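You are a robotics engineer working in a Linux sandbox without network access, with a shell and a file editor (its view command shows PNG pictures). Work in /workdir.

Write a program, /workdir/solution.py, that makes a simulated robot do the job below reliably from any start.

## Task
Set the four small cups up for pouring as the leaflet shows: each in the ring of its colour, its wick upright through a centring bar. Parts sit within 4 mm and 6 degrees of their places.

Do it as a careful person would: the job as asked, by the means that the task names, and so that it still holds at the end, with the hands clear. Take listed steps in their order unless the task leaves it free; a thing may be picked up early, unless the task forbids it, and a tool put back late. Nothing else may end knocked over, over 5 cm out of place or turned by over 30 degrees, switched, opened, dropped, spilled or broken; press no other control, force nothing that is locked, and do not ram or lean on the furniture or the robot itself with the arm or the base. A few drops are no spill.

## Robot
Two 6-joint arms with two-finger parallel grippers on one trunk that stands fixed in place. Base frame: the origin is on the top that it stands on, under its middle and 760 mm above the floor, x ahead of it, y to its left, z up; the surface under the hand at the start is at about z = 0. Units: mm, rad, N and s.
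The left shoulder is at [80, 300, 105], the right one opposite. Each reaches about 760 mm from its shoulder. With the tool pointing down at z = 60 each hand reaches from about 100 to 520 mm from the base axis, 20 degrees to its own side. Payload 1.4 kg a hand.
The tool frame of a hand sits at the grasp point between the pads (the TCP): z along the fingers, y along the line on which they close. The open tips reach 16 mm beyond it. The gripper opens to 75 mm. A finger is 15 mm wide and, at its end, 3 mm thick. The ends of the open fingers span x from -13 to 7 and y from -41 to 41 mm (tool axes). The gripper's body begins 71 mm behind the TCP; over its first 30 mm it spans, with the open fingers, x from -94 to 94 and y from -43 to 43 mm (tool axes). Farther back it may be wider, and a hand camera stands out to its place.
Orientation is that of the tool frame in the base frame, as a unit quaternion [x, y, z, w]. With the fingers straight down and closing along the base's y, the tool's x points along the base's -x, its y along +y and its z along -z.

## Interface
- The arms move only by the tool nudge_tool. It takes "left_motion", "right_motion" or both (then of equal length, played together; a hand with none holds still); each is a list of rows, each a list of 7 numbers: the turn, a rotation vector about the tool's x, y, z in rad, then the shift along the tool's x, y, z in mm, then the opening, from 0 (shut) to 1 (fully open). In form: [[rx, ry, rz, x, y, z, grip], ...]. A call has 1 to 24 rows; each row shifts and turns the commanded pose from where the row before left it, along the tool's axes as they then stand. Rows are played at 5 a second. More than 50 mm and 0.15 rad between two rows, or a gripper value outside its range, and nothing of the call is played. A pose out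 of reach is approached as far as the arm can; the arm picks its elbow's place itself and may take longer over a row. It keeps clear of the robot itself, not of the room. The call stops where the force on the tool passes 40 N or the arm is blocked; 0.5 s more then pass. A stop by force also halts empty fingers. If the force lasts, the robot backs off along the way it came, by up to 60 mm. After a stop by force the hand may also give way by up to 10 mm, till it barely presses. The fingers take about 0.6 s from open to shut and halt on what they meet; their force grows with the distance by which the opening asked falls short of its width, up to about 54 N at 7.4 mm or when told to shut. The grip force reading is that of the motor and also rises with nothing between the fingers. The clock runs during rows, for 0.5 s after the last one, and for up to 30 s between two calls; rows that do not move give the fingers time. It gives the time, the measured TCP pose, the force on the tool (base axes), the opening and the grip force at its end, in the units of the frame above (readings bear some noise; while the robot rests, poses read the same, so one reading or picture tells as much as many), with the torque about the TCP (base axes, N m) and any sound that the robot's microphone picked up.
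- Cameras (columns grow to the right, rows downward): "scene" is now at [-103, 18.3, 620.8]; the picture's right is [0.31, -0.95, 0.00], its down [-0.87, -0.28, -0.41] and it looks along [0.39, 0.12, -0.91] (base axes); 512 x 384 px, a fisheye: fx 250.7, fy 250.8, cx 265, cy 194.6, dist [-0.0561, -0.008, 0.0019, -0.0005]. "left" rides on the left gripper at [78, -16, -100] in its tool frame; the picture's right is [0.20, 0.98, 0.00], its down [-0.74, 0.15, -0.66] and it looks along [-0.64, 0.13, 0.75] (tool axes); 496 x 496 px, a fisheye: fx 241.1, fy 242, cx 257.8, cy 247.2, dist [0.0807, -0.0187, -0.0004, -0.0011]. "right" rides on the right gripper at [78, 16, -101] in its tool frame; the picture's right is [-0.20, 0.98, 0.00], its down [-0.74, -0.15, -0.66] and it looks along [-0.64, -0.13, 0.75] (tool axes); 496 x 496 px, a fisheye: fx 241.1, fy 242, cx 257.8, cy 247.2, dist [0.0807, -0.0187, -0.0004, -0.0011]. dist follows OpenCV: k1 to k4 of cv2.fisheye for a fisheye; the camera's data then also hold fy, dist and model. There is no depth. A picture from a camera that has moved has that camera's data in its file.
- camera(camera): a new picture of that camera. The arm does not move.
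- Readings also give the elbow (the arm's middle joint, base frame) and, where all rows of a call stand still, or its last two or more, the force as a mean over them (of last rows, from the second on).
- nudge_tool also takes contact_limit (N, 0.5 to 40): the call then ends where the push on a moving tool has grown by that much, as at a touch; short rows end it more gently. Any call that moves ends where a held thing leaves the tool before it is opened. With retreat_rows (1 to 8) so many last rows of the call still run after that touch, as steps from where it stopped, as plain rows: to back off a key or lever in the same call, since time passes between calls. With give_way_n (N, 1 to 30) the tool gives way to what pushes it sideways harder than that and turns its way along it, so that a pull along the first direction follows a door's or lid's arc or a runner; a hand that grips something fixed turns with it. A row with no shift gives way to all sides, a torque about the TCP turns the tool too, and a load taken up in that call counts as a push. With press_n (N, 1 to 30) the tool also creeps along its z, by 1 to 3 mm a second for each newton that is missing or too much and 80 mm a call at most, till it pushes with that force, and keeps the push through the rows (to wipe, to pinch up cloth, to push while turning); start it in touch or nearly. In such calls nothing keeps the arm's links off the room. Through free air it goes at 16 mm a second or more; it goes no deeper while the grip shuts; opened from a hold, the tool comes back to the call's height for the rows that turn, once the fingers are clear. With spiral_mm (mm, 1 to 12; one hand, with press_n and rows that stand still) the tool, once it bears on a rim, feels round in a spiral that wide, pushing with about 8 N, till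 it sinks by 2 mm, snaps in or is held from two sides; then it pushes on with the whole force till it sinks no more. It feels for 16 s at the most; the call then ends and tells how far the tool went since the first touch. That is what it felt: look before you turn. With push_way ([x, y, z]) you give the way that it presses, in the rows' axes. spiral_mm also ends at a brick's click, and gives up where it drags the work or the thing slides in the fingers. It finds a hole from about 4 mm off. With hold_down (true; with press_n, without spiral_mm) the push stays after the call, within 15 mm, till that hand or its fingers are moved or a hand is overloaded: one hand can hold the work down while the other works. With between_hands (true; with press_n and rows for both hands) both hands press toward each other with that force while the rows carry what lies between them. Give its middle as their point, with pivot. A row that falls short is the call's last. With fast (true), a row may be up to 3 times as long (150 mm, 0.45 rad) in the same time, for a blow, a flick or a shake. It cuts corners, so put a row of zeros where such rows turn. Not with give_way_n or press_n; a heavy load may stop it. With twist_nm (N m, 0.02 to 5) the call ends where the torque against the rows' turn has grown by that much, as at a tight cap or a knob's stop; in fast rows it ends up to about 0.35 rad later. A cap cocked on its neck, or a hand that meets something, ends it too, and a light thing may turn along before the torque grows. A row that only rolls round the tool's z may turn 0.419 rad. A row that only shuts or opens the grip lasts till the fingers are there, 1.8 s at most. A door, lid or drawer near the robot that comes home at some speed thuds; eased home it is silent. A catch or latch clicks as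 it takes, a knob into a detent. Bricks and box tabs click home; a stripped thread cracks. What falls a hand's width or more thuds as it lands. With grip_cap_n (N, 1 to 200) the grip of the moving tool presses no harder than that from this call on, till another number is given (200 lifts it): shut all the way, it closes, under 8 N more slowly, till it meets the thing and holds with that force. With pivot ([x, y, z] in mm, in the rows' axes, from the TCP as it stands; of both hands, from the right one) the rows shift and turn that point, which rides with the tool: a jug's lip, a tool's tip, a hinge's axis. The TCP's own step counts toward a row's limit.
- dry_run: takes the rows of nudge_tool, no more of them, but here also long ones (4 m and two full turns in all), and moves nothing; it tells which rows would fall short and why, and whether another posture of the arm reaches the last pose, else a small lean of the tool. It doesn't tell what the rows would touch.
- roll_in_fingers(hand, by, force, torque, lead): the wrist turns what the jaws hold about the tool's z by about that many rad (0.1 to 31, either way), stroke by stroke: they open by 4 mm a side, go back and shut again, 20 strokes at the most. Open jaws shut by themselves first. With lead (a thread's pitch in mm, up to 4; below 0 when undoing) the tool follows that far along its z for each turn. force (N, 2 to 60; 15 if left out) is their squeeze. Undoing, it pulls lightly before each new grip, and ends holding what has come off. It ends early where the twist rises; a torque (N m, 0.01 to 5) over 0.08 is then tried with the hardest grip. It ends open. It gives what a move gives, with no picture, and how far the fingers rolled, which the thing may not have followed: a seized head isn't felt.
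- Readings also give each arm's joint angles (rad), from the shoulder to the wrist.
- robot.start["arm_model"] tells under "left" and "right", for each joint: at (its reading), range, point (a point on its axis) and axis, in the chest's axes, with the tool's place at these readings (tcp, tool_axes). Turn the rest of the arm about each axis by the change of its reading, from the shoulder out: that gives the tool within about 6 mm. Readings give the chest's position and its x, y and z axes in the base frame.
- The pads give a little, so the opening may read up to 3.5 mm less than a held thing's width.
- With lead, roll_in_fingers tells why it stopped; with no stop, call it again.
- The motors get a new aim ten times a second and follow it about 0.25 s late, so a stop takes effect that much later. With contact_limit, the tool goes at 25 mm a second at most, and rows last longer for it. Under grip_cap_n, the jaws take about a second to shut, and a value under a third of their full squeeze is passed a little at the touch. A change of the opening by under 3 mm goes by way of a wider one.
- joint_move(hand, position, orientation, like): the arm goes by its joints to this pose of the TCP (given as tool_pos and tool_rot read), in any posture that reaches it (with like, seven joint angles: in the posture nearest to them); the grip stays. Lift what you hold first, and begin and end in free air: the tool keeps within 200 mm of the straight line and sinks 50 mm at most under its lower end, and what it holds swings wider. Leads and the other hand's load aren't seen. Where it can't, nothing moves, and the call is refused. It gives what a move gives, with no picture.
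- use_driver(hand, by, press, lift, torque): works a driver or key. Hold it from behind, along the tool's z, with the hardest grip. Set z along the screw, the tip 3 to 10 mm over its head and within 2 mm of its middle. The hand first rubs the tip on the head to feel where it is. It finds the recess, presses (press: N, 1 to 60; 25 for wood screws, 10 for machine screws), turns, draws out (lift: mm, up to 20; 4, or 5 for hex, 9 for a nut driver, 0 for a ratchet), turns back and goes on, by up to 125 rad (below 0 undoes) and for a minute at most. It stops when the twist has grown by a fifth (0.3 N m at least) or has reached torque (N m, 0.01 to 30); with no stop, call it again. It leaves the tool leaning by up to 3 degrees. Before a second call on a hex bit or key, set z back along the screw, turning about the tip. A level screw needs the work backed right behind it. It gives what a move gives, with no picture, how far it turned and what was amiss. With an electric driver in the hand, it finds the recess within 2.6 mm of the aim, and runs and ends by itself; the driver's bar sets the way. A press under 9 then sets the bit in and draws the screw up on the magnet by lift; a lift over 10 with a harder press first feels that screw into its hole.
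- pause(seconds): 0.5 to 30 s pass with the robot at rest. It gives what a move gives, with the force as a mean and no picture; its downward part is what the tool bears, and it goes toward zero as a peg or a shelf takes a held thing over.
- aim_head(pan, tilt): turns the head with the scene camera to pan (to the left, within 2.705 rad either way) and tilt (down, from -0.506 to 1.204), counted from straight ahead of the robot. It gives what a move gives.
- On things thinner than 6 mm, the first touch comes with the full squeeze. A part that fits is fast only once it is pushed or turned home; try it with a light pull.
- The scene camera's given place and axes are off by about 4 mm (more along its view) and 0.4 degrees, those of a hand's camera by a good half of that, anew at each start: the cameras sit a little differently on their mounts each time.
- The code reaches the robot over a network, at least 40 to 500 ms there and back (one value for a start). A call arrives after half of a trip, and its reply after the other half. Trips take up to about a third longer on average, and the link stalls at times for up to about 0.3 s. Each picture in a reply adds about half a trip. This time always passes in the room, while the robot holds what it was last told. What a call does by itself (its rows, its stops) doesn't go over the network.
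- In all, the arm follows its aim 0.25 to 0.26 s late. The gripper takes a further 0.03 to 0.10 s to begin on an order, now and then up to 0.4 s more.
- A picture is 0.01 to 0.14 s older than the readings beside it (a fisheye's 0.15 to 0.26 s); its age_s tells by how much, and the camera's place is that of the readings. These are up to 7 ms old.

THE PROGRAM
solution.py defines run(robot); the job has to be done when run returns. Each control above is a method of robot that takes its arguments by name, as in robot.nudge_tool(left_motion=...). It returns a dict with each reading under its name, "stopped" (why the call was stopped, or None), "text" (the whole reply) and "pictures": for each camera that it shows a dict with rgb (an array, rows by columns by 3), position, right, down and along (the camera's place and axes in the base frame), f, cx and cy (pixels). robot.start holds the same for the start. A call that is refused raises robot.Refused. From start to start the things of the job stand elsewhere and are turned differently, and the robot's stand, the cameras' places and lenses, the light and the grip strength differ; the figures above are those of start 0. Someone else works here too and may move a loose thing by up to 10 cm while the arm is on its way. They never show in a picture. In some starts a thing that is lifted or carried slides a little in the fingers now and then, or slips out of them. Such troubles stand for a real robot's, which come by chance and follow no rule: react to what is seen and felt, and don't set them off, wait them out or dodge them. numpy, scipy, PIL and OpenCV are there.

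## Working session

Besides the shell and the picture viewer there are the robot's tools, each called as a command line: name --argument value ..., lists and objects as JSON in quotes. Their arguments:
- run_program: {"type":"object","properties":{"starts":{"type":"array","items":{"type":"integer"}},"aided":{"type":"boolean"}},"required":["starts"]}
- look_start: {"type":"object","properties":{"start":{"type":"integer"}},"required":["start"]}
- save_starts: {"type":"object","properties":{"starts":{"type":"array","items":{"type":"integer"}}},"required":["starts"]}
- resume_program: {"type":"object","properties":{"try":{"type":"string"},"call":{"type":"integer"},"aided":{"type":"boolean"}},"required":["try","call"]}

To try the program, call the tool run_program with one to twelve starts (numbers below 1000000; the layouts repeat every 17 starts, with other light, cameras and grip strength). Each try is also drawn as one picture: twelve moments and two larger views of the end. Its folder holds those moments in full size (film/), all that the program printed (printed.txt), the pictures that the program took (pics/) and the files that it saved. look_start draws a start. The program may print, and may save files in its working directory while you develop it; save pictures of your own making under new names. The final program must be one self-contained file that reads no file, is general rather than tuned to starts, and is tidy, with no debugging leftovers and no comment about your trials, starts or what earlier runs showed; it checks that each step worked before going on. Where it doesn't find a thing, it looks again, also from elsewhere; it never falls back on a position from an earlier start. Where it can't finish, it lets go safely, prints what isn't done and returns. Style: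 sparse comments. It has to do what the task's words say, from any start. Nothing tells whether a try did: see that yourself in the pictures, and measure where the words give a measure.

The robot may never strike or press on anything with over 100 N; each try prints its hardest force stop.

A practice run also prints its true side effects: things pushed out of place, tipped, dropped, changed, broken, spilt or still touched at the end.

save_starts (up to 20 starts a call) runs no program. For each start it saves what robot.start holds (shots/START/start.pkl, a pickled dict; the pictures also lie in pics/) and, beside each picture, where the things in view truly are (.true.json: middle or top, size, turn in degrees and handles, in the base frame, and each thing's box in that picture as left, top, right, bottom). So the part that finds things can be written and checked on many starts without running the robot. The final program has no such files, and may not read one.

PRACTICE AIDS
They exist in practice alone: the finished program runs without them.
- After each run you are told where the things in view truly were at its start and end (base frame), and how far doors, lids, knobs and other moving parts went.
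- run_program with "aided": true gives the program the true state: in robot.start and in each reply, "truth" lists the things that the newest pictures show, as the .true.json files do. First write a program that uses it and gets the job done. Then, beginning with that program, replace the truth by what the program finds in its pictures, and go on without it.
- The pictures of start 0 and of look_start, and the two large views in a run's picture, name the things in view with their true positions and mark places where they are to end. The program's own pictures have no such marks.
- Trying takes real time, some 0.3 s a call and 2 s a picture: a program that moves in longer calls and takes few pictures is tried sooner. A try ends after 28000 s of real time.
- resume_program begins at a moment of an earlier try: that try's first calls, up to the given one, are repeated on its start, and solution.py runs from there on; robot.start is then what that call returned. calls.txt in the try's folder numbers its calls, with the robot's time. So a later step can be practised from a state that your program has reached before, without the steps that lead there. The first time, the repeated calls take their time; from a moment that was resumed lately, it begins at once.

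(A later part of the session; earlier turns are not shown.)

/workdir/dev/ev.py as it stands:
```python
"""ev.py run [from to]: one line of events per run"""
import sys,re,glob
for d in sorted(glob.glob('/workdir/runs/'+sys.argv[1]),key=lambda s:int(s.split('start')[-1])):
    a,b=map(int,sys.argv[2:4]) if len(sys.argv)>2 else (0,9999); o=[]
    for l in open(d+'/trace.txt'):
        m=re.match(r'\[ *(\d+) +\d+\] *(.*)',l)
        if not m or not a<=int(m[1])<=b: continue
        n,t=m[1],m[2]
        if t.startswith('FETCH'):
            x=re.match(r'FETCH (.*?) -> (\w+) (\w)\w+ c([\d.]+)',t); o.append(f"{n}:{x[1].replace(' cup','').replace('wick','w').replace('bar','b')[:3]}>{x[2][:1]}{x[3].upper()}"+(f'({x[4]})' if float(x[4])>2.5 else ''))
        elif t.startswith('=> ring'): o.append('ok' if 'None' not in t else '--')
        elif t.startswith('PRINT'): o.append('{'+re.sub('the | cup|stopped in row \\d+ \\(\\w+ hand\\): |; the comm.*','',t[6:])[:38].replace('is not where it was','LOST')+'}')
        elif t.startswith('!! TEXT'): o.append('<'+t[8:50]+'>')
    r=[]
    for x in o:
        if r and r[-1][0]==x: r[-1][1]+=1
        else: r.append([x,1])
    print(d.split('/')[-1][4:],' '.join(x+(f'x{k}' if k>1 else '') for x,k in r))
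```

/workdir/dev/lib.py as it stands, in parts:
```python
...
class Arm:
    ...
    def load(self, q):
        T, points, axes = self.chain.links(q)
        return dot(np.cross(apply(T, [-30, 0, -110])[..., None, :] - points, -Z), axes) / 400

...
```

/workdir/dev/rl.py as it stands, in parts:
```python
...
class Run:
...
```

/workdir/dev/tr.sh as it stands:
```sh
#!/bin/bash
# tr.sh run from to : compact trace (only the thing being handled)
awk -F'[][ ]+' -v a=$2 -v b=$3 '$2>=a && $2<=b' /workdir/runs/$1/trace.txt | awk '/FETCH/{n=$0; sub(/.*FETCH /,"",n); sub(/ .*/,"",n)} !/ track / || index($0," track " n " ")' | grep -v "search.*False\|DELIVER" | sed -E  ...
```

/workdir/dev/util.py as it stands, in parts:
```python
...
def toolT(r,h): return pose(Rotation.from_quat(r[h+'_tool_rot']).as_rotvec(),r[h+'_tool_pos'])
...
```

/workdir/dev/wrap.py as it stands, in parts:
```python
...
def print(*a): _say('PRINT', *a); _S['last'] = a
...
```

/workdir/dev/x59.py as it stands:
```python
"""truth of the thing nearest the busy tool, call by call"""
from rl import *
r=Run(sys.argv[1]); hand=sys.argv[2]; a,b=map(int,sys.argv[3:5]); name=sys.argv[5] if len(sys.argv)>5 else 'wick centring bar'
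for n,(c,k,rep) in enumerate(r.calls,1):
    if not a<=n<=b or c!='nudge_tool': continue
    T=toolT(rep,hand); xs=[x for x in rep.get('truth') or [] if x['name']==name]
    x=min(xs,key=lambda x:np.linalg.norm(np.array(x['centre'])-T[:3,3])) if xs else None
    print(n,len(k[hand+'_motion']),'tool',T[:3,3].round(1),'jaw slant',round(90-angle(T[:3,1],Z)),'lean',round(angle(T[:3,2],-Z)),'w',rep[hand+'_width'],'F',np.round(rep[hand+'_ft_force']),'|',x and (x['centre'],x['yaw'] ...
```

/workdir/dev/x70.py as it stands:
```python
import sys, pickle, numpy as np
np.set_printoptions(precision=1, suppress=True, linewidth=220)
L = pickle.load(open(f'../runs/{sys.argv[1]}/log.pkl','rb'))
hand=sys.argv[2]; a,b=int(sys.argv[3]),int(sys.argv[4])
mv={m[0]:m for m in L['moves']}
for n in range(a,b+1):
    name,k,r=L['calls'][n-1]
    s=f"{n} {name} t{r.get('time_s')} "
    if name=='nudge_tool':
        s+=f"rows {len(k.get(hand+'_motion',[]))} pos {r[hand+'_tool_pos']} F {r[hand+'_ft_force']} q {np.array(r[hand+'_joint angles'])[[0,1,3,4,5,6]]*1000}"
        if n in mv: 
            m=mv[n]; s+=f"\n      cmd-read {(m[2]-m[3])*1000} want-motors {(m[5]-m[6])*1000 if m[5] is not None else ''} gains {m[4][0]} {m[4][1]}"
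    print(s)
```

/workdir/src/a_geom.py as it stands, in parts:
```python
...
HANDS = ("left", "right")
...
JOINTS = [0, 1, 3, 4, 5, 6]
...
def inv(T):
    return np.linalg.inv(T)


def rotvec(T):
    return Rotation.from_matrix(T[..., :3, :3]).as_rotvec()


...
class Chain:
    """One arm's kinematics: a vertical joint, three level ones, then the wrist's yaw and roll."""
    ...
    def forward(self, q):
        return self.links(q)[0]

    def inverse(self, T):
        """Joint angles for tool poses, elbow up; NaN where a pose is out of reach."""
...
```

```bash
cd /workdir/dev; ./tr.sh 021_start187 169 335 150 | grep -v "level\|grip\|jig True"; 
```

```text
[169 391] judge green cup True green 1 in jig [1.2 0.4 -0. ] sup 0.79 seen 1.00
[169 391] => ring green in jig [-46. -46.8 -18. ]
[169 391] FETCH wick0 -> green right c0.5 [231.6 -201.2 89.3] lean 20 j6 94 j7 11 m0.19 at [232.6 -200.9 50.8] tilt 0 yaw 124 | err [12.6 -2.9 -1.2] t
[173 404] track wick0 True sup 0.71 seen 1.00 at [231.5 -198.7 51. ] tilt 0 yaw 124 | err [11.5 -0.7 -1. ] tt 0
[175 407] track wick0 True sup 0.71 seen 1.00 at [231.6 -198.2 51.3] tilt 1 yaw 124 | err [11.6 -0.2 -0.7] tt 0
[175 407] approached right c0.5 [231.2 -198.3 89.8] lean 19 j6 94 j7 12 m0.22
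[176 410] aimed [0.3 -0.5 -0.5]
[179 415] aimed [0.8 -0.9 0.2]
[182 420] feel sup 0.70 0.70 w 1.7 seat [27. -0.4 76.9] z [-32. -0.2 -94.7] at [231.7 -199.3 82.3] tilt 1 yaw 19 | err [11.7 0.7 -0.7] tt 0
[184 425] feel sup 0.76 0.75 w 1.7 seat [27.4 0.1 76.7] z [-32.9 -0.3 -94.4] at [214.9 148.1 177.9] tilt 10 yaw 74 | err [9.9 1.1 1.9] tt 9
[186 427] feel sup 0.74 0.74 w 1.7 seat [27.3 -0. 77.2] z [-32.4 -0. -94.6] at [218.1 143.9 123.8] tilt 2 yaw 75 | err [10.1 1.9 -0.2] tt 1
[186 427] approached right c0.2 [220.8 144.2 97.5] lean 19 j6 89 j7 -4 m0.35 final=True
[192 437] aimed [-0.7 -1.7 -1.3]
[199 450] aimed [-0.5 -2.3 2.3]
[203 456] judge wick0 False None 1 in jig [0. 0. 0.] sup 0.69 seen 0.62
[205 461] track wick0 False sup 0.34 seen 0.86 at [219.8 144.1 59.3] tilt 0 yaw -91 | err [8.8 6.1 2.3] tt 0
[205 461] judge wick0 False None 2 in jig [0. 0. 0.] sup 0.34 seen 0.86
[207 467] track wick0 True sup 0.46 seen 0.90 at [221.2 139.7 59.2] tilt 1 yaw -91 | err [10.2 1.7 2.2] tt 0
[207 467] judge wick0 False None 3 in jig [3.6 0.6 0.4] sup 0.46 seen 0.90
[209 472] track wick0 True sup 0.49 seen 0.83 at [219.5 140.7 60.3] tilt 1 yaw -91 | err [8.5 2.7 3.3] tt 0
[209 472] judge wick0 False None 4 in jig [3.5 -0. 0.3] sup 0.49 seen 0.83
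[209 472] => ring None in jig [-43.5 -47.7 -13.7]
[211 474] judge wick0 False None 1 in jig [3.5 -0. 0.3] sup 0.65 seen 0.63
[213 479] track wick0 True sup 0.59 seen 0.83 at [220.5 139.2 58.6] tilt 0 yaw -90 | err [9.5 1.2 1.6] tt 0
[213 479] judge wick0 False None 2 in jig [4.5 0.7 0.4] sup 0.59 seen 0.83
[215 485] track wick0 True sup 0.61 seen 0.82 at [219.2 140.6 59.9] tilt 0 yaw -90 | err [8.2 2.6 2.9] tt 0
[215 485] judge wick0 False None 3 in jig [3.8 0.3 0.2] sup 0.61 seen 0.82
[217 490] track wick0 True sup 0.62 seen 0.85 at [220.4 140.1 58.7] tilt 1 yaw -90 | err [9.4 2.1 1.7] tt 0
[217 490] judge wick0 False None 4 in jig [3.8 0.2 0.2] sup 0.62 seen 0.85
[217 490] FETCH wick0 -> green left c0.5 [221.7 139. 97.1] lean 4 j6 90 j7 -1 m0.34 at [220.4 140.1 58.7] tilt 1 yaw -90 | err [9.4 2.1 1.7] tt 0
[224 510] approached left c0.5 [221. 138.3 96.3] lean 5 j6 90 j7 -1 m0.35
[226 514] aimed [0.6 0.8 -0.1]
[227 516] aimed [0.7 -0.4 0.7]
[230 521] feel sup 0.65 0.65 w 2.1 seat [9.5 -0.3 79. ] z [-8.5 0.8 -99.6] at [220.6 139.9 87.4] tilt 1 yaw -46 | err [9.6 2.9 1.4] tt 1
[232 524] feel sup 0.60 0.60 w 2.1 seat [9.7 -0.6 78.1] z [-9.3 0.8 -99.6] at [225. 137.2 177.5] tilt 12 yaw -46 | err [11. 3.2 1.5] tt 12
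[234 526] feel sup 0.59 0.58 0.00 0.19 0.13 0.27 0.43 0.29 0.36 0.19 0.10 0.38 0.55 0.56 0.00 0.24 0.38 0.42 0.56 0.39 0.40 0.24 0.16 w 2.1 seat [10.2
[234 526] approached left c0.3 [222.5 140.8 92.7] lean 5 j6 90 j7 -1 m0.37 final=True
[236 530] aimed [0.8 0.3 -0.2]
[240 537] aimed [-0.4 1.3 1.9]
[244 544] judge wick0 False None 1 in jig [-0. 0. 0.] sup 0.64 seen 0.64
[249 559] track wick0 True sup 0.57 seen 0.93 at [220.1 145.9 59.1] tilt 1 yaw -91 | err [8.1 3.9 2.1] tt 0
[249 559] judge wick0 True green 2 in jig [-1.7 0.8 0.3] sup 0.57 seen 0.93
[249 559] => ring green in jig [-49.3 -46.1 -13.7]
[249 559] FETCH wick2 -> orange right c0.8 [290.3 -197.9 89.7] lean 24 j6 87 j7 -7 m0.38 at [291.4 -197.3 51.3] tilt 1 yaw -74 | err [79.4 -339.3 -5.7
[251 564] track wick2 True sup 0.74 seen 1.00 at [292.5 -198.7 50.3] tilt 0 yaw -74 | err [12.5 -0.7 -1.7] tt 0
[253 568] track wick2 True sup 0.70 seen 1.00 at [292.6 -197.9 50.4] tilt 1 yaw -74 | err [12.6 0.1 -1.6] tt 0
[253 568] approached right c0.8 [291.6 -198.3 88.7] lean 24 j6 87 j7 -7 m0.39
[255 572] aimed [-0.2 -0.3 -0.2]
[256 574] aimed [-0.8 0.7 -0.9]
[259 580] feel sup 0.70 0.70 w 2.2 seat [31.6 -0.4 72. ] z [-41. 0.1 -91.2] at [291.2 -198.5 81.8] tilt 0 yaw 31 | err [12.2 0.5 -1.2] tt 0
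[261 585] feel sup 0.74 0.74 w 2.2 seat [32. 0.2 71.6] z [-41.1 -0.5 -91.2] at [313.9 147.8 180.1] tilt 11 yaw 59 | err [10.9 1.8 1.1] tt 10
[263 588] feel sup 0.74 0.76 w 2.2 seat [30.9 -0.2 73.4] z [-41.3 -0.2 -91.1] at [316.6 144.2 125.5] tilt 3 yaw 60 | err [11.6 3.2 -0.5] tt 3
[263 588] approached right c0.5 [314.2 139.2 94.7] lean 25 j6 90 j7 -0 m0.44 final=True
[269 598] aimed [-1. -0.7 -4.5]
[271 606] PRINT the wick has met something on its way down
[271 606] RECOVER <run_path>.Setback: the wick has met something on its way down
[273 608] feel sup 0.15 0.18 0.31 0.22 0.11 0.15 0.10 0.15 0.07 0.08 0.05 0.32 0.27 0.30 0.36 0.29 0.13 0.14 0.17 0.18 0.13 0.14 0.15 w 2.2 seat [30.9
[275 612] feel sup 0.74 0.75 w 2.2 seat [32. 0.1 72.1] z [-41.2 -0.3 -91.1] at [316.1 143.5 175.4] tilt 10 yaw 60 | err [9.1 2.5 0.4] tt 10
[277 614] feel sup 0.72 0.74 w 2.2 seat [30.4 0. 73.5] z [-40.4 -0.5 -91.5] at [317.1 143.9 131.3] tilt 5 yaw 60 | err [11.1 2.9 0.3] tt 4
[277 614] approached right c0.4 [314.6 139.1 94.2] lean 24 j6 89 j7 -0 m0.42 final=True
[283 624] aimed [-1.8 -0.1 -2.9]
[285 631] PRINT the wick has met something on its way down
[285 631] RECOVER <run_path>.Setback: the wick has met something on its way down
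[287 634] feel sup 0.56 0.62 w 2.0 seat [35.1 -2.4 70.8] z [-44.9 3. -89.3] at [320.3 153.3 137.2] tilt 5 yaw 61 | err [14.3 8.3 -0.8] tt 8
[289 641] feel sup 0.52 0.51 0.20 0.26 0.19 0.34 0.48 0.68 0.63 0.54 0.42 0.66 0.62 0.69 0.26 0.33 0.24 0.52 0.51 0.74 0.73 0.61 0.50 w 2.0 seat [48.1
[291 646] feel sup 0.77 0.77 w 2.0 seat [48. -0.4 61.9] z [-62.2 0. -78.3] at [345.2 -143. 70.5] tilt 2 yaw 30 | err [12.2 1. -1.5] tt 3
[291 646] approached right c3.8 [346.4 -139.7 86.1] lean 38 j6 89 j7 -1 m0.74
[293 650] aimed [-0.7 -0.4 0.6]
[294 652] aimed [-0.4 -0.9 -0.1]
[298 658] track wick2 True sup 0.70 seen 1.00 at [345.9 -142.8 49. ] tilt 1 yaw -0 | err [12.9 0.2 -3. ] tt 0
[298 658] => ring None in jig [237.8 77.8 -19. ]
[298 658] FETCH wick2 -> orange right c0.8 [344.9 -143.1 87.3] lean 24 j6 90 j7 -1 m0.73 at [345.9 -142.8 49. ] tilt 1 yaw -0 | err [12.9 0.2 -3. ] tt
[300 661] track wick2 True sup 0.73 seen 1.00 at [346.3 -142.1 49.8] tilt 0 yaw -0 | err [13.3 0.9 -2.2] tt 0
[302 665] track wick2 True sup 0.74 seen 1.00 at [345.1 -141.9 49.6] tilt 0 yaw -0 | err [12.1 1.1 -2.4] tt 0
[302 665] approached right c0.8 [343.8 -142.5 87.9] lean 25 j6 90 j7 -1 m0.74
[304 669] aimed [-0.5 -0.8 1.5]
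[305 671] aimed [0.4 0.8 -1.4]
[308 676] feel sup 0.73 0.73 w 2.0 seat [31.6 -0.4 71.4] z [-41. 0.3 -91.2] at [344.5 -144. 79. ] tilt 0 yaw 30 | err [11.5 0. -2. ] tt 0
[310 680] feel sup 0.76 0.75 w 2.0 seat [31.8 0.1 70.9] z [-41. -0.3 -91.2] at [311.3 148. 175.3] tilt 11 yaw 60 | err [9.3 2. 0.3] tt 10
[312 683] feel sup 0.73 0.76 w 2.0 seat [30.9 -0.1 72.8] z [-41.5 -0.2 -91. ] at [314.3 145.1 122. ] tilt 3 yaw 60 | err [10.3 3.1 -1. ] tt 2
[312 683] approached right c0.5 [313.7 139.4 92.4] lean 25 j6 90 j7 0 m0.46 final=True
[318 692] aimed [-0.5 -2.2 -1. ]
[321 701] aimed [0.2 1.2 0.5]
[325 708] judge wick2 False None 1 in jig [-0. 0. 0.] sup 0.63 seen 0.46
[327 713] track wick2 True sup 0.55 seen 0.84 at [312.6 141.8 56.1] tilt 0 yaw -90 | err [8.6 2.8 -0.9] tt 0
[327 713] judge wick2 True orange 2 in jig [-0.5 -1.2 -0.6] sup 0.55 seen 0.84
[327 713] => ring orange in jig [-46.7 45.9 -14.6]
[327 713] FETCH wick3 -> pink right c0.4 [354.8 -197.6 88. ] lean 9 j6 89 j7 -5 m0.42 at [353.8 -198. 49.5] tilt 1 yaw 70 | err [49.8 -337. -7.5] tt 0
[329 720] track wick3 True sup 0.73 seen 1.00 at [352.2 -199.5 49.2] tilt 0 yaw 70 | err [12.2 -1.5 -2.8] tt 0
[331 724] track wick3 True sup 0.72 seen 1.00 at [351.1 -197.8 49.2] tilt 1 yaw 70 | err [11.1 0.2 -2.8] tt 0
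[331 724] approached right c0.4 [352. -197.4 87.7] lean 9 j6 89 j7 -5 m0.43
[333 728] aimed [-0.1 0.1 1.2]
[334 730] aimed [-0. -0.3 -0.4]
```

```bash
cd /workdir/dev; python ev.py '021*' | cut -c1-330
```

```text
start187 44:pin>pL(7.5) -- 68:pin>pL(2.8) ok 95:ora>oL {orange LOST} 100:gre>gL {green LOST} 105:blu>bL ok 126:ora>oL ok 145:gre>gL ok 169:w0>gR -- 217:w0>gL ok 249:w2>oR {wick has met something on its way down}x2 -- 298:w2>oR ok 327:w3>pR ok 351:w1>bR ok 382:b2>gL ok 414:b0>oL ok 444:b3>pR ok 476:b1>bR ok {alls, wicks and bars 
start188 47:pin>pL ok 74:blu>bL ok 98:gre>gL ok 118:ora>oL ok 143:w2>gR ok 170:w3>oR ok 197:w0>pR ok 222:w1>bR ok 256:b3>gR(6.5) -- 282:b0>gR ok 314:b3>oR ok 338:b1>pR ok 367:b2>bR ok {alls, wicks and bars are in place}
start189 43:pin>pL(6.6) -- 74:pin>pR(4.9) ok 103:blu>bL ok 130:ora>oL ok 154:gre>gL ok 177:w3>gR ok 208:w1>oR ok 235:w0>pR ok 260:w2>bR ok 286:b0>gL ok 313:b1>oR ok 349:b3>pL ok 375:b2>bR(3.3) ok {alls, wicks and bars are in place}
start191 46:pin>pL(4.7) ok 84:blu>bR ok 118:gre>gL {green has met something on its way dow} ok 160:ora>oR ok 185:w0>gR ok 211:w1>oR -- 294:w2>pR ok 323:w3>bR ok 360:b1>gR ok 391:b0>oR(9.8) {right arm stopped: force on tool passe} 414:b2>oR {right arm stopped: held thing left too} 435:b0>oR(11.1) -- 459:b0>oR ok 485:b3>pR ok 513:
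start192 51:pin>pL ok 77:blu>bL ok 102:gre>gL(2.8) ok 131:ora>oL ok 155:w1>gR ok 195:w2>oR ok 231:w0>pR ok 261:w3>bR ok 292:b1>gL ok 321:b3>oL(2.6) ok 353:b0>pR ok 387:b2>bR ok {alls, wicks and bars are in place}
start194 44:pin>pR ok 67:blu>bL(4.1) ok 96:gre>gR ok 123:ora>oR ok 145:w1>gR ok 175:w2>oR ok 201:w3>pR ok 228:w0>bR -- 266:b0>oR {bar has met something on its way down} ok 304:b1>gR ok 334:b2>bR ok 368:b3>pR ok {alls, wicks and bars are in place}
start196 43:blu>bR ok 73:pin>pL(3.1) ok 101:ora>oR ok 125:gre>gR ok 152:w3>gR ok 184:w1>oR ok 212:w0>pR ok 238:w2>bR ok 268:b0>gR ok 298:b1>oR ok 323:b2>pR ok 354:b3>bR(2.8) ok {alls, wicks and bars are in place}
start197 45:pin>pL ok 69:blu>bL ok 91:gre>gL ok 112:ora>oL ok 133:w3>gR -- 171:w3>gL ok 204:w0>oR -- 245:w0>oL ok 273:w1>pR ok 302:w2>bR ok 334:b3>gL ok 369:b2>oL(19.0) -- 397:b0>pR ok 434:b2>oL ok 463:b1>bR ok {alls, wicks and bars are in place}
start202 50:pin>pL ok 78:blu>bR(6.2) -- 107:blu>bR ok 132:gre>gR ok 157:ora>oL(2.7) -- 195:ora>oR ok 220:w2>gR ok 249:w1>oR ok 273:w0>pR ok 299:w3>bR ok 325:b1>gR ok 349:b0>oR ok 374:b3>pR(2.6) ok 401:b2>bR ok {alls, wicks and bars are in place}
start203 43:pin>pL ok 72:gre>gL ok 94:ora>oL(5.9) -- 119:ora>oL ok {no way to take blue}x2 150:blu>bL(11.2) {hand finds no way in}x4 180:blu>bL(6.6) ok 206:w1>gR {wick has met something on its way down}x2 -- 276:w1>gR -- 327:w1>gR ok 371:w0>oR {wick has met something on its way down} ok 422:w2>pR ok 456:w3>bR {wick has met somet
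```

```bash
cd /workdir/dev; python x70.py 021_start187 right 262 272 | cut -c1-200;  python x70.py 021_start187 right 283 287| cut -c1-200; python x59.py 021_start187 right 266 288 'short waxed wick'
```

```text
262 nudge_tool t588.0 rows 5 pos [311.2, 130.9, 160.1] F [-2.4, -3.9, -1.5] q [1040.  780.  607. 1312. 1566.    7.]
      cmd-read [ -9.9  50.5 -65.6  51.7 -23.2 -15.6] want-motors [ -2.7  14.  -33.2  17.   -1.5  -7.2] gains [-1.3 -0.9 -1.9 -0.6 -1.6 -0.9] [0.8 1.4 0.4 1.7 1.4 0.9]
263 camera tNone 
264 nudge_tool t591.1 rows 6 pos [308.8, 124.6, 155.6] F [-4.8, -6.0, -2.8] q [1037.  815.  553. 1379. 1559.    2.]
      cmd-read [ -9.4  50.7 -72.7  48.7 -23.6 -11.5] want-motors [ -0.5   6.7 -40.3   8.1  -1.    1.5] gains [-1.4 -0.9 -1.9 -0.6 -1.6 -0.8] [0.8 1.5 0.4 1.8 1.4 0.9]
265 nudge_tool t592.5 rows 4 pos [307.4, 124.1, 153.4] F [-3.5, -4.0, -2.4] q [1038.  824.  541. 1391. 1560.   12.]
      cmd-read [ -5.7  45.4 -61.2  39.4 -14.8   9.2] want-motors [ -0.2  -2.6 -27.8  -4.5  -1.   -5.1] gains [-1.4 -0.9 -1.9 -0.6 -1.6 -0.8] [0.8 1.5 0.4 1.7 1.4 0.8]
266 nudge_tool t594.0 rows 4 pos [310.5, 128.5, 164.7] F [1.6, 4.1, 0.5] q [1037.  798.  553. 1356. 1557.    5.]
      cmd-read [ -4.7  -8.  -73.4  11.8 -11.8 -13.6] want-motors [  1.1  20.4 -40.3  28.8   2.3  -1.8] gains [-1.4 -0.5 -1.9 -0.  -1.6 -0.9] [0.8 1.5 0.4 1.7 1.4 0.8]
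267 nudge_tool t595.5 rows 4 pos [310.2, 126.3, 160.4] F [-2.2, -3.6, -1.1] q [1038.  810.  546. 1372. 1566.    2.]
      cmd-read [ -4.6  58.  -66.5  55.9  16.8 -11.6] want-motors [  0.1  12.1 -33.   15.5  -3.4   1.5] gains [-1.4 -0.5 -1.9 -0.  -1.6 -0.8] [0.8 1.7 0.4 1.8 1.3 0.8]
268 nudge_tool t597.0 rows 4 pos [308.4, 125.7, 153.4] F [-4.1, -5.5, -3.7] q [1038.  827.  538. 1386. 1560.    9.]
      cmd-read [ -4.5  47.6 -58.6  44.5 -25.1   9.4] want-motors [  0.2  -5.5 -24.7   0.8  -2.2  -2.1] gains [-1.4 -0.5 -1.9 -0.  -1.7 -0.8] [0.8 1.6 0.4 1.8 1.3 0.7]
269 nudge_tool t598.5 rows 4 pos [309.4, 128.0, 160.5] F [-0.9, -1.2, -2.5] q [1038.  826.  515. 1388. 1555.    2.]
      cmd-read [ -4.3 -24.7 -35.6  24.  -21.3 -10.8] want-motors [ 0.3 -8.5 -0.7 -2.5  3.2  1.6] gains [-1.4 -0.7 -1.9 -0.  -1.6 -0.8] [0.8 1.6 0.4 1.8 1.3 0.7]
270 nudge_tool t604.1 rows 24 pos [307.4, 125.6, 101.2] F [5.1, 7.0, 1.7] q [1038.  747.  892. 1138. 1559.   10.]
271 nudge_tool t606.2 rows 7 pos [306.7, 124.8, 93.1] F [4.2, 7.1, 2.7] q [1038.  719.  976. 1072. 1559.   10.]
      cmd-read [ -4.  -19.5   4.5 -21.6 -23.5   7.3] want-motors [  0.4   2.   -4.1 -22.5  -1.   -3.3] gains [-1.4 -0.7 -1.9 -0.5 -1.6 -0.8] [0.8 1.6 0.3 1.8 1.3 0.6]
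272 nudge_tool t608.5 rows 8 pos [305.1, 120.4, 112.6] F [-4.3, -7.9, -4.0] q [1038.  768.  808. 1229. 1560.    9.]
      cmd-read [ -4.3  41.  -53.7  38.2 -13.8   5.4] want-motors [ -0.4  -9.5 -18.   -5.9   0.    0.3] gains [-1.4 -0.7 -1.9 -0.5 -1.6 -0.8] [0.8 1.5 0.3 1.7 1.3 0.6]
283 nudge_tool t623.5 rows 3 pos [308.6, 125.6, 159.1] F [-4.8, -8.2, -2.7] q [1037.  763.  639. 1314. 1555.    3.]
      cmd-read [-11.6  45.4 -25.7  33.  -19.9  -4.8] want-motors [-3.1 -8.9  6.2 -6.6  0.1  1.3] gains [-1.6 -0.7 -1.5 -0.6 -1.4 -0.8] [ 0.8  1.6 -0.1  1.5  1.5  0.6]
284 nudge_tool t629.0 rows 24 pos [308.1, 132.5, 150.5] F [1.2, 2.8, 14.3] q [1044.  684.  826. 1157. 1550.    2.]
285 nudge_tool t630.9 rows 6 pos [313.7, 143.0, 149.2] F [0.9, 2.3, 12.4] q [1044.  653.  904. 1044. 1550.   -2.]
      cmd-read [ 1.1 62.5 39.7 14.4 -5.9 -6.1] want-motors [-5.8 87.9 42.7 29.9  6.8  6.1] gains [-1.6  0.7 -1.5  0.1 -1.4 -0.6] [0.8 1.6 1.  1.5 1.5 0.6]
286 nudge_tool t633.6 rows 10 pos [313.5, 141.7, 170.5] F [-4.7, -7.7, -4.5] q [1042.  740.  656. 1229. 1548.   -3.]
      cmd-read [  2.6  40.4 -45.5  35.9  -4.2  -4.5] want-motors [  1.9  -9.8 -16.9  -0.6   1.9   0.7] gains [-1.6  0.7 -1.7  0.1 -1.4 -0.6] [0.8 1.4 1.  1.5 1.5 0.6]
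287 camera tNone 
266 4 tool [310.5 128.5 164.7] jaw slant 1 lean 25 w 2.2 F [2. 4. 0.] | ([305.0, 138.0, 129.0], -61.0, 2)
267 4 tool [310.2 126.3 160.4] jaw slant 0 lean 24 w 2.2 F [-2. -4. -1.] | ([304.0, 136.0, 126.0], -61.0, 1)
268 4 tool [308.4 125.7 153.4] jaw slant 1 lean 22 w 2.2 F [-4. -6. -4.] | ([302.0, 134.0, 118.0], -61.0, 0)
269 4 tool [309.4 128.  160.5] jaw slant 1 lean 24 w 2.2 F [-1. -1. -2.] | ([304.0, 137.0, 124.0], -61.0, 1)
270 24 tool [307.4 125.6 101.2] jaw slant 1 lean 21 w 2.2 F [5. 7. 2.] | ([301.0, 133.0, 65.0], -61.0, 2)
271 7 tool [306.7 124.8  93.1] jaw slant 1 lean 21 w 2.2 F [4. 7. 3.] | ([301.0, 132.0, 57.0], -61.0, 1)
272 8 tool [305.1 120.4 112.6] jaw slant 1 lean 19 w 2.2 F [-4. -8. -4.] | ([298.0, 127.0, 77.0], -61.0, 3)
274 8 tool [309.6 127.8 209.3] jaw slant 1 lean 32 w 2.2 F [ 1.  1. -1.] | ([307.0, 141.0, 175.0], -60.0, 10)
276 5 tool [311.3 130.  165.6] jaw slant 1 lean 26 w 2.2 F [-3. -5. -1.] | ([306.0, 141.0, 132.0], -61.0, 4)
278 3 tool [309.3 128.6 160.3] jaw slant 1 lean 25 w 2.1 F [4. 6. 8.] | ([303.0, 140.0, 126.0], -61.0, 3)
279 3 tool [309.8 128.2 159.8] jaw slant 1 lean 25 w 2.0 F [-4. -6. -3.] | ([303.0, 139.0, 126.0], -61.0, 3)
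280 3 tool [308.9 123.7 164.1] jaw slant 1 lean 25 w 2.0 F [-2. -1. -3.] | ([302.0, 134.0, 128.0], -61.0, 2)
281 3 tool [306.4 125.5 163.7] jaw slant 1 lean 25 w 2.0 F [3. 6. 3.] | ([302.0, 135.0, 128.0], -61.0, 2)
282 3 tool [306.9 126.7 159.8] jaw slant 1 lean 25 w 2.0 F [0. 1. 6.] | ([303.0, 136.0, 126.0], -61.0, 2)
283 3 tool [308.6 125.6 159.1] jaw slant 1 lean 24 w 2.0 F [-5. -8. -3.] | ([302.0, 135.0, 125.0], -61.0, 2)
284 24 tool [308.1 132.5 150.5] jaw slant 1 lean 27 w 1.9 F [ 1.  3. 14.] | ([304.0, 142.0, 117.0], -61.0, 4)
285 6 tool [313.7 143.  149.2] jaw slant 1 lean 31 w 2.1 F [ 1.  2. 12.] | ([309.0, 149.0, 118.0], -62.0, 4)
286 10 tool [313.5 141.7 170.5] jaw slant 1 lean 29 w 2.0 F [-5. -8. -4.] | ([306.0, 145.0, 138.0], -62.0, 8)
288 14 tool [ 333.6 -149.3  146.7] jaw slant 2 lean 21 w 2.0 F [3. 4. 2.] | ([323.0, -148.0, 117.0], -92.0, 17)
```

```bash
cd /workdir/dev; python x59.py 021_start187 right 266 288 'small casting cup' | cut -d'|' -f2 | tr '\n' ' '; python - <<'EOF'
import pickle
L=pickle.load(open('/workdir/runs/021_start187/log.pkl','rb'))
for n in (277,283,284,285,287):
    c=L['calls'][n-1]
    print(n,[(t['name'][-8:],t['centre'],t.get('tilt')) for t in c[2].get('truth') or [] if 100<t['centre'][1]<200], c[2].get('right_elbow'), c[2].get('left_tool_pos'))
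import numpy as np
np.set_printoptions(precision=3,suppress=True)
print(np.array(L['calls'][283][1]['right_motion']))
EOF
```

```text
 ([305.0, 139.0, 41.0], 139.0, 0)  ([305.0, 139.0, 41.0], 139.0, 0)  ([305.0, 139.0, 41.0], 139.0, 0)  ([305.0, 139.0, 41.0], 139.0, 0)  ([305.0, 139.0, 41.0], 139.0, 0)  ([305.0, 138.0, 41.0], 139.0, 0)  ([304.0, 137.0, 56.0], 136.0, 14)  ([307.0, 149.0, 48.0], 136.0, 42)  ([307.0, 149.0, 47.0], 136.0, 42)  ([306.0, 148.0, 45.0], 133.0, 40)  ([306.0, 148.0, 44.0], 133.0, 38)  ([305.0, 148.0, 46.0], 131.0, 32)  ([306.0, 148.0, 46.0], 131.0, 32)  ([306.0, 148.0, 44.0], 131.0, 33)  ([306.0, 147.0, 44.0], 130.0, 32)  ([307.0, 151.0, 40.0], 129.0, 39)  ([308.0, 151.0, 40.0], 128.0, 41)  ([307.0, 148.0, 48.0], 125.0, 34)  ([303.0, 44.0, 41.0], -2.0, 0) 277 [('ting cup', [307.0, 149.0, 47.0], 42), ('xed wick', [212.0, 142.0, 57.0], 0), ('xed wick', [306.0, 141.0, 131.0], 4), ('ting cup', [211.0, 140.0, 41.0], 0), (' leaflet', [603.0, 155.0, 133.0], 0)] None None
283 [('ting cup', [306.0, 147.0, 44.0], 32), ('xed wick', [212.0, 142.0, 57.0], 0), ('xed wick', [302.0, 135.0, 125.0], 2), ('ting cup', [211.0, 140.0, 41.0], 0), (' leaflet', [603.0, 155.0, 133.0], 0)] [163.5, -127.0, 293.2] [83.7, 545.3, 221.4]
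284 [('ting cup', [307.0, 151.0, 40.0], 39), ('xed wick', [212.0, 142.0, 57.0], 0), ('xed wick', [304.0, 142.0, 117.0], 4), ('ting cup', [211.0, 140.0, 41.0], 0), (' leaflet', [603.0, 155.0, 133.0], 0)] [155.7, -135.4, 308.0] [83.4, 545.2, 221.5]
285 [('ting cup', [308.0, 151.0, 40.0], 41), ('xed wick', [212.0, 142.0, 57.0], 0), ('xed wick', [309.0, 149.0, 118.0], 4), ('ting cup', [211.0, 140.0, 41.0], 0), (' leaflet', [603.0, 155.0, 133.0], 0)] [152.5, -143.0, 314.8] [83.4, 545.1, 221.5]
287 [('ting cup', [307.0, 148.0, 48.0], 34), ('xed wick', [212.0, 142.0, 57.0], 0), ('xed wick', [306.0, 145.0, 138.0], 8), ('ting cup', [211.0, 140.0, 41.0], 0), (' leaflet', [603.0, 155.0, 133.0], 0)] None None
[[  0.007  -0.086   0.007 -13.457   1.995 -22.694   0.   ]
 [  0.002  -0.017   0.008  -2.798  -2.675  -4.333   0.   ]
 [ -0.007   0.104  -0.017  18.519   9.537  26.128   0.   ]
 [  0.      0.006   0.      0.387  -0.06    2.077   0.   ]
 [  0.      0.007   0.      0.471  -0.07    2.387   0.   ]
 [  0.      0.008   0.      0.54   -0.077   2.631   0.   ]
 [  0.      0.007   0.      0.337  -0.065   2.277   0.   ]
 [  0.      0.008   0.      0.413  -0.071   2.462   0.   ]
 [  0.      0.008   0.      0.496  -0.076   2.626   0.   ]
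 [ -0.     -0.021  -0.001  -5.943  -0.183  10.156   0.   ]
 [ -0.     -0.075  -0.025  -9.427   0.018 -32.989   0.   ]
 [  0.     -0.     -0.      0.751  -0.042   1.801   0.   ]
 [  0.     -0.     -0.      0.863  -0.043   1.851   0.   ]
 [  0.     -0.     -0.      0.968  -0.044   1.919   0.   ]
 [  0.     -0.     -0.      0.977  -0.06    2.532   0.   ]
 [  0.     -0.     -0.      1.082  -0.059   2.537   0.   ]
 [  0.     -0.     -0.      1.179  -0.058   2.522   0.   ]
 [  0.     -0.     -0.      1.194  -0.069   2.947   0.   ]
 [  0.     -0.     -0.      1.261  -0.069   2.949   0.   ]
 [  0.     -0.     -0.      1.312  -0.068   2.921   0.   ]
 [  0.     -0.     -0.      1.302  -0.075   3.197   0.   ]
 [  0.     -0.     -0.      1.327  -0.071   3.037   0.   ]
 [  0.     -0.     -0.      1.303  -0.071   3.058   0.   ]
 [  0.     -0.     -0.      1.26   -0.071   3.009   0.   ]]
```

```bash
cd /workdir/dev; cat > x78.py <<'EOF'
from rl import *
np.set_printoptions(precision=2, suppress=True, linewidth=220)
for d in sorted(glob.glob('../runs/021_*'))[:6]:
  r=Run(d[8:])
  for hand in HANDS:
    ch=Chain(r.start,hand); E=[];Q=[]
    for c in r.calls:
        if hand+'_motion' not in c[1]: continue
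        q=np.array(c[2][hand+'_joint angles'])[JOINTS]; T=toolT(c[2],hand); F=ch.forward(q)
        E.append(np.r_[(F-T)[:3,3],1000*rotvec(F@inv(T)),1000*(ch.inverse(T)-q)]); Q.append(q)
    E=np.array(E);Q=np.array(Q); s=Q[:,2]<0.8
    print(d[8:],hand,'all',E[:,:6].mean(0),'sd',E[:,:6].std(0),'stretched',s.sum(),np.nanmean(E[s],0) if s.any() else '')
EOF
python x78.py
```

```text
021_start187 left all [ 0.15 -0.03 -0.07 -0.1  -0.09  0.08] sd [0.25 0.22 0.22 1.14 1.12 1.05] stretched 1 [ 0.15  0.23  0.26  0.19  0.01 -0.57  0.59 -0.18  1.41 -1.15  0.02  1.11]
021_start187 right all [ 0.13  0.02 -0.06  0.03  0.1  -0.12] sd [0.26 0.2  0.31 1.2  1.17 1.13] stretched 38 [ 0.13  0.02 -0.04  0.22  0.24 -0.09  0.37 -0.22  0.14  0.17  0.44  0.04]
021_start188 left all [-0.   -0.17 -0.2   0.04  0.1   0.07] sd [0.26 0.23 0.27 1.13 1.2  1.14] stretched 8 [ 0.05 -0.23 -0.03 -0.28 -0.1   0.47 -0.14 -1.43  2.51 -0.78 -0.12 -0.55]
021_start188 right all [ 0.03 -0.22 -0.23  0.02 -0.13 -0.08] sd [0.22 0.23 0.23 1.02 1.16 1.01] stretched 0 
021_start189 left all [ 0.06 -0.02 -0.04  0.02  0.13 -0.04] sd [0.23 0.24 0.25 1.07 1.12 1.2 ] stretched 7 [-0.04 -0.13  0.14 -0.22  0.22 -0.66 -0.16 -0.43  1.31 -0.85  0.55  0.31]
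021_start189 right all [ 0.05 -0.05 -0.03 -0.2  -0.    0.02] sd [0.25 0.23 0.29 1.05 0.98 1.06] stretched 27 [ 0.07 -0.03 -0.   -0.3  -0.1   0.11  0.1  -0.96  1.84 -1.21 -0.14  0.33]
021_start191 left all [ 0.2   0.1   0.12 -0.05  0.17  0.04] sd [0.29 0.22 0.32 1.26 1.21 1.14] stretched 13 [ 0.39  0.04  0.07  0.36 -0.76  0.44  0.49 -1.41  3.01 -1.26 -0.46  0.15]
021_start191 right all [0.17 0.11 0.05 0.1  0.18 0.  ] sd [0.24 0.24 0.25 1.11 1.26 1.16] stretched 6 [ 0.14  0.05  0.21 -0.3   0.14  0.17  0.36 -2.05  4.58 -2.88  0.21  0.45]
021_start192 left all [-0.02 -0.06  0.04  0.21  0.28 -0.01] sd [0.22 0.24 0.24 1.17 1.09 1.28] stretched 5 [-0.    0.02 -0.17  1.35  0.71  0.51 -0.05 -2.95  5.05 -3.71 -0.31 -0.56]
021_start192 right all [-0.07 -0.09  0.05  0.03 -0.11 -0.06] sd [0.25 0.22 0.28 1.1  1.1  1.08] stretched 21 [-0.2  -0.11 -0.01 -0.28  0.37 -0.29 -0.2   0.77 -1.36  0.22  0.09 -0.63]
021_start194 left all [ 0.07  0.12  0.04  0.12  0.01 -0.17] sd [0.27 0.24 0.25 1.1  1.17 1.03] stretched 1 [  0.23   0.18  -0.44  -0.81  -0.2   -0.25   0.54   5.54 -12.28   7.66   0.35   0.71]
021_start194 right all [ 0.02  0.07 -0.06  0.13  0.05 -0.04] sd [0.23 0.22 0.27 1.13 1.17 1.05] stretched 13 [-0.02  0.09 -0.15  0.06  0.32 -0.33 -0.06 -0.2  -0.24  0.46  0.1  -0.49]
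```

```bash
cd /workdir/dev; ./tr.sh 021_start191 391 484 170 | grep -v "level\|jig True"; python x59.py 021_start191 right 402 436
```

```text
[391 912] judge bar1 True green 1 in jig [0. -0.7 1.9] sup 0.76 seen 1.00
[391 912] => ring green in jig [-46.9 -47.6 42.8]
[391 912] FETCH bar0 -> orange right c9.8 [337.8 -551.1 26.1] lean 18 j6 82 j7 -33 m0.75 at [338.9 -551.8 7.8] tilt 92 yaw -8 | err [-155.1 -47.8 1.8] tt 0
[394 938] search bar0 True at [336.5 -549.3 9.5] tilt 85 yaw -6 | err [13.5 4.7 1.5] tt 90
[396 943] track bar0 True sup 0.51 seen 1.00 at [337.5 -550.1 8.6] tilt 80 yaw -6 | err [14.5 3.9 0.6] tt 90
[398 946] track bar0 True sup 0.56 seen 1.00 at [337. -550.9 8.4] tilt 75 yaw -6 | err [14. 3.1 0.4] tt 90
[400 949] track bar0 True sup 0.53 seen 1.00 at [337.6 -551.2 8.8] tilt 73 yaw -5 | err [14.6 2.8 0.8] tt 90
[402 951] track bar0 True sup 0.53 seen 1.00 at [338.9 -552.2 6.8] tilt 74 yaw -4 | err [15.9 1.8 -1.2] tt 90
[402 951] approached right c11.6 [339.8 -552.1 25.3] lean 19 j6 98 j7 -32 m0.82
[405 957] aimed [-0.3 0.3 -0.3]
[412 967] aimed [-1.8 4.6 7.6]
[413 968] !! STOPPED stopped in row 1 (right hand): the force on the tool passed its limit at 40 N (the readings are from after the stop); the commanded pose is now the m
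[413 968] PRINT the right arm stopped: stopped in row 1 (right hand): the force on the tool passed its limit at 40 N (the readings are from after the stop); the commanded
[413 968] RECOVER <run_path>.Setback: the right arm stopped: stopped in row 1 (right hand): the force on the tool passed its limit at 40 N (the readings are from after th
[414 970] FETCH bar2 -> orange right c1.9 [510.5 -500.4 21.2] lean 25 j6 103 j7 29 m0.70 at [505.4 -493.5 7.7] tilt 0 yaw -53 | err [11.4 10.5 1.7] tt 0
[416 976] search bar2 True at [506. -494.2 8.5] tilt 0 yaw -54 | err [12. 9.8 2.5] tt 0
[418 981] track bar2 True sup 0.50 seen 1.00 at [506. -493.7 9.2] tilt 0 yaw -55 | err [12. 10.3 3.2] tt 0
[418 981] approached right c2.3 [510.8 -500.7 22.6] lean 25 j6 103 j7 31 m0.68
[422 990] aimed [-0.2 -1.2 -0.6]
[429 999] aimed [3.6 0.5 1.1]
[430 1002] grip 0 w 15.8 f 11.7
[431 1005] !! STOPPED stopped in row 6 (right hand): the held thing left the tool; the commanded pose is now the measured one
[431 1005] PRINT the right arm stopped: stopped in row 6 (right hand): the held thing left the tool; the commanded pose is now the measured one
[431 1005] RECOVER <run_path>.Setback: the right arm stopped: stopped in row 6 (right hand): the held thing left the tool; the commanded pose is now the measured one
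[432 1008] grip 4 w 32.1 f 0.0
[433 1010] EXPLORE ['bar2']
[435 1014] search bar2 True at [516.1 -487.6 8.6] tilt 0 yaw 144 | err [8.1 12.4 2.6] tt 0
[435 1014] FETCH bar0 -> orange right c11.1 [338.1 -552.7 26.5] lean 0 j6 90 j7 -33 m0.36 at [334.1 -552.3 9.5] tilt 90 yaw -5 | err [12.1 5.7 1.5] tt 90
[437 1040] track bar0 True sup 0.69 seen 1.00 at [335.3 -553.5 9.4] tilt 89 yaw -5 | err [13.3 4.5 1.4] tt 90
[439 1042] track bar0 True sup 0.65 seen 1.00 at [334.5 -552.9 11. ] tilt 85 yaw -5 | err [12.5 5.1 3. ] tt 90
[439 1042] approached right c11.7 [339. -551.9 27.8] lean 5 j6 95 j7 -32 m0.40
[442 1048] aimed [0.7 0.4 1.7]
[444 1051] aimed [0.1 -0.4 1.1]
[445 1055] grip 0 w 10.4 f 22.8
[447 1056] feel sup 0.65 0.64 0.66 0.63 0.65 0.62 0.65 w 10.4 seat [2.5 5.8 18.3] z [-0.1 -100. -1.5] at [337.4 -550.6 39.5] tilt 84 yaw -5 | err [14.4 6.4 2.5] tt 87
[449 1060] feel sup 0.70 0.67 0.69 0.67 0.68 0.67 0.67 w 10.4 seat [2.4 5.8 18.6] z [0.2 -100. -2.3] at [347.5 -485.2 105.7] tilt 33 yaw 1 | err [13.5 6.8 1.7] tt 35
[451 1064] feel sup 0.75 0.73 0.75 0.73 0.74 0.73 0.74 w 10.4 seat [2.4 5.8 18.6] z [0.1 -100. -2.7] at [346.8 -486.3 53.7] tilt 33 yaw -0 | err [12.8 5.7 2.7] tt 36
[451 1064] approached right c8.2 [349.5 -470.6 35.8] lean 55 j6 145 j7 -8 m0.50
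[452 1066] aimed [0.9 -0.1 -0.6]
[455 1072] aimed [1.1 0.2 2.5]
[456 1074] grip 14 w 25.2 f 0.1
[458 1078] grip 75 w 75.2 f 0.0
[459 1078] track bar0 True sup 0.63 seen 0.90 at [346.4 -479.5 17.8] tilt 0 yaw -0 | err [13.4 6.5 2.8] tt 0
[459 1078] => ring None in jig [283.2 70.1 -12. ]
[459 1078] FETCH bar0 -> orange right c0.4 [358.4 -479.5 29.8] lean 0 j6 90 j7 -27 m0.40 at [346.4 -479.5 17.8] tilt 0 yaw -0 | err [13.4 6.5 2.8] tt 0
[461 1085] track bar0 True sup 0.70 seen 1.00 at [346.7 -480.1 14.4] tilt 0 yaw -1 | err [13.7 5.9 -0.6] tt 0
[463 1089] track bar0 True sup 0.71 seen 1.00 at [347.1 -480.4 14.1] tilt 0 yaw -0 | err [14.1 5.6 -0.9] tt 0
[463 1089] approached right c0.4 [359.1 -480.5 26.1] lean 0 j6 90 j7 -27 m0.42
[465 1094] aimed [1.2 0.1 -1.1]
[467 1097] aimed [-0.4 0.2 1.2]
[468 1101] grip 0 w 15.7 f 15.1
[470 1103] feel sup 0.73 0.70 0.72 0.73 0.73 0.73 0.73 w 15.6 seat [14.5 0.4 17.3] z [0.2 -2.2 -100. ] at [344.2 -479.8 43.3] tilt 1 yaw -1 | err [12.2 7.2 1.3] tt 0
[472 1108] feel sup 0.60 0.46 0.52 0.60 0.60 0.60 0.60 w 15.6 seat [14.4 0.4 17.6] z [1.6 -0.8 -100. ] at [290.8 -153.4 166.7] tilt 8 yaw 96 | err [6.8 6.6 1.7] tt 7
[474 1111] feel sup 0.58 0.50 0.50 0.58 0.58 0.57 0.59 w 15.6 seat [14.3 0.1 17.9] z [1.4 -1.1 -100. ] at [295.6 -154.4 118.4] tilt 1 yaw 96 | err [6.6 7.6 0.4] tt 0
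[474 1111] approached right c0.3 [291.1 -140.9 89. ] lean 1 j6 90 j7 -54 m0.29 final=True
[477 1116] aimed [0.8 0.1 3.4]
[479 1118] feel sup 0.52 0.46 0.48 0.52 0.51 0.52 0.52 0.34 0.26 0.34 0.42 0.46 0.49 0.38 0.22 0.15 0.30 0.32 0.28 0.41 0.38 0.47 0.47 0.51 0.52 0.44 0.31 0.20 w 15.6 sea
[480 1121] aimed [-0.7 -0.5 -1. ]
[482 1125] grip 19 w 25.2 f 0.1
[484 1129] grip 75 w 74.9 f 0.0
403 4 tool [ 328.3 -548.1   51.4] jaw slant -16 lean 18 w 57.0 F [ 4. -2.  0.] | ([323.0, -554.0, 8.0], -7.0, 90)
404 3 tool [ 325.9 -546.9   46.4] jaw slant -16 lean 18 w 35.7 F [-0.  1.  2.] | ([323.0, -554.0, 8.0], -7.0, 90)
405 3 tool [ 326.1 -546.8   48.9] jaw slant -16 lean 18 w 35.7 F [-3.  2. -2.] | ([323.0, -554.0, 8.0], -7.0, 90)
406 6 tool [ 323.8 -551.7   29.4] jaw slant -16 lean 17 w 32.5 F [0. 2. 9.] | ([323.0, -554.0, 8.0], -7.0, 90)
407 4 tool [ 323.6 -551.8   29.2] jaw slant -16 lean 17 w 32.5 F [ 1.  3. 12.] | ([323.0, -554.0, 8.0], -7.0, 90)
408 4 tool [ 323.8 -551.7   28.9] jaw slant -16 lean 17 w 32.3 F [-2.  4. 12.] | ([323.0, -554.0, 8.0], -7.0, 90)
409 3 tool [ 323.  -552.5   29.4] jaw slant -16 lean 17 w 32.3 F [-4.  6. 10.] | ([323.0, -554.0, 8.0], -7.0, 90)
410 3 tool [ 323.  -552.6   29.2] jaw slant -16 lean 17 w 32.3 F [-4.  7. 10.] | ([323.0, -554.0, 8.0], -7.0, 90)
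411 3 tool [ 323.  -552.6   29.2] jaw slant -16 lean 17 w 32.6 F [-4.  6. 12.] | ([323.0, -554.0, 8.0], -7.0, 90)
412 3 tool [ 322.9 -552.5   29.1] jaw slant -16 lean 17 w 32.6 F [-1.  6. 13.] | ([323.0, -554.0, 8.0], -7.0, 90)
413 7 tool [ 324.3 -555.2   20.9] jaw slant -16 lean 17 w 29.9 F [1. 0. 5.] | ([323.0, -554.0, 8.0], -7.0, 90)
414 7 tool [ 321.3 -545.9   59. ] jaw slant -16 lean 18 w 0.0 F [-0. -1. -2.] | ([322.0, -558.0, 8.0], -6.0, 90)
415 22 tool [ 496.8 -508.3   89.8] jaw slant -3 lean 24 w 74.9 F [ 8. -4.  2.] | ([494.0, -504.0, 6.0], -55.0, 0)
417 7 tool [ 494.9 -507.4   27.4] jaw slant -4 lean 23 w 74.9 F [-0.  0.  2.] | ([494.0, -504.0, 6.0], -55.0, 0)
419 4 tool [ 499.  -507.3   48.1] jaw slant -3 lean 24 w 50.8 F [ 2. -2. -2.] | ([494.0, -504.0, 6.0], -55.0, 0)
420 3 tool [ 494.9 -506.1   35.3] jaw slant -4 lean 23 w 32.9 F [-2.  1.  1.] | ([494.0, -504.0, 6.0], -55.0, 0)
421 4 tool [ 495.9 -514.4   41.8] jaw slant -3 lean 24 w 32.9 F [ 1. -1. -1.] | ([494.0, -504.0, 6.0], -55.0, 0)
422 3 tool [ 498.2 -507.7   45.1] jaw slant -3 lean 24 w 32.9 F [ 0. -0. -3.] | ([494.0, -504.0, 6.0], -55.0, 0)
423 6 tool [ 494.3 -510.    14.9] jaw slant -3 lean 23 w 32.7 F [ 1. -0.  7.] | ([494.0, -504.0, 6.0], -55.0, 0)
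424 3 tool [ 498.3 -508.2   16.1] jaw slant -3 lean 24 w 33.1 F [ 6. -3.  1.] | ([494.0, -504.0, 6.0], -55.0, 0)
425 3 tool [ 498.3 -507.8   15.2] jaw slant -3 lean 24 w 33.1 F [-6.  2. -0.] | ([494.0, -504.0, 6.0], -55.0, 0)
426 3 tool [ 498.1 -507.5   15.5] jaw slant -3 lean 24 w 33.1 F [-4.  0. -1.] | ([494.0, -504.0, 6.0], -55.0, 0)
427 3 tool [ 497.  -505.4   15.5] jaw slant -3 lean 24 w 33.1 F [-5.  2. -2.] | ([494.0, -504.0, 6.0], -55.0, 0)
428 3 tool [ 492.4 -509.7   16.1] jaw slant -3 lean 23 w 33.1 F [-4.  3. -1.] | ([494.0, -504.0, 6.0], -55.0, 0)
429 3 tool [ 502.1 -505.8   17.7] jaw slant -2 lean 25 w 33.1 F [-6.  2. -1.] | ([494.0, -504.0, 6.0], -55.0, 0)
430 7 tool [ 504.9 -507.    18.9] jaw slant -2 lean 25 w 15.8 F [-6.  2.  0.] | ([498.0, -502.0, 6.0], -56.0, 0)
431 6 tool [ 504.6 -507.1   51.7] jaw slant -2 lean 25 w 0.0 F [0. 0. 0.] | ([508.0, -500.0, 6.0], -37.0, 0)
432 6 tool [ 504.7 -506.9   51.7] jaw slant -2 lean 25 w 32.1 F [ 0. -0. -0.] | ([508.0, -500.0, 6.0], -37.0, 0)
433 7 tool [ 504.2 -507.5   92.4] jaw slant -2 lean 25 w 32.1 F [-6.  2. -2.] | ([508.0, -500.0, 6.0], -37.0, 0)
434 17 tool [ 310.  -477.   144.9] jaw slant -3 lean 33 w 74.9 F [ 5. -0.  3.] | ([322.0, -558.0, 8.0], -6.0, 90)
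436 20 tool [ 326.8 -554.7  103.5] jaw slant 0 lean 3 w 74.9 F [1. 2. 1.] | ([322.0, -558.0, 8.0], -6.0, 90)
```

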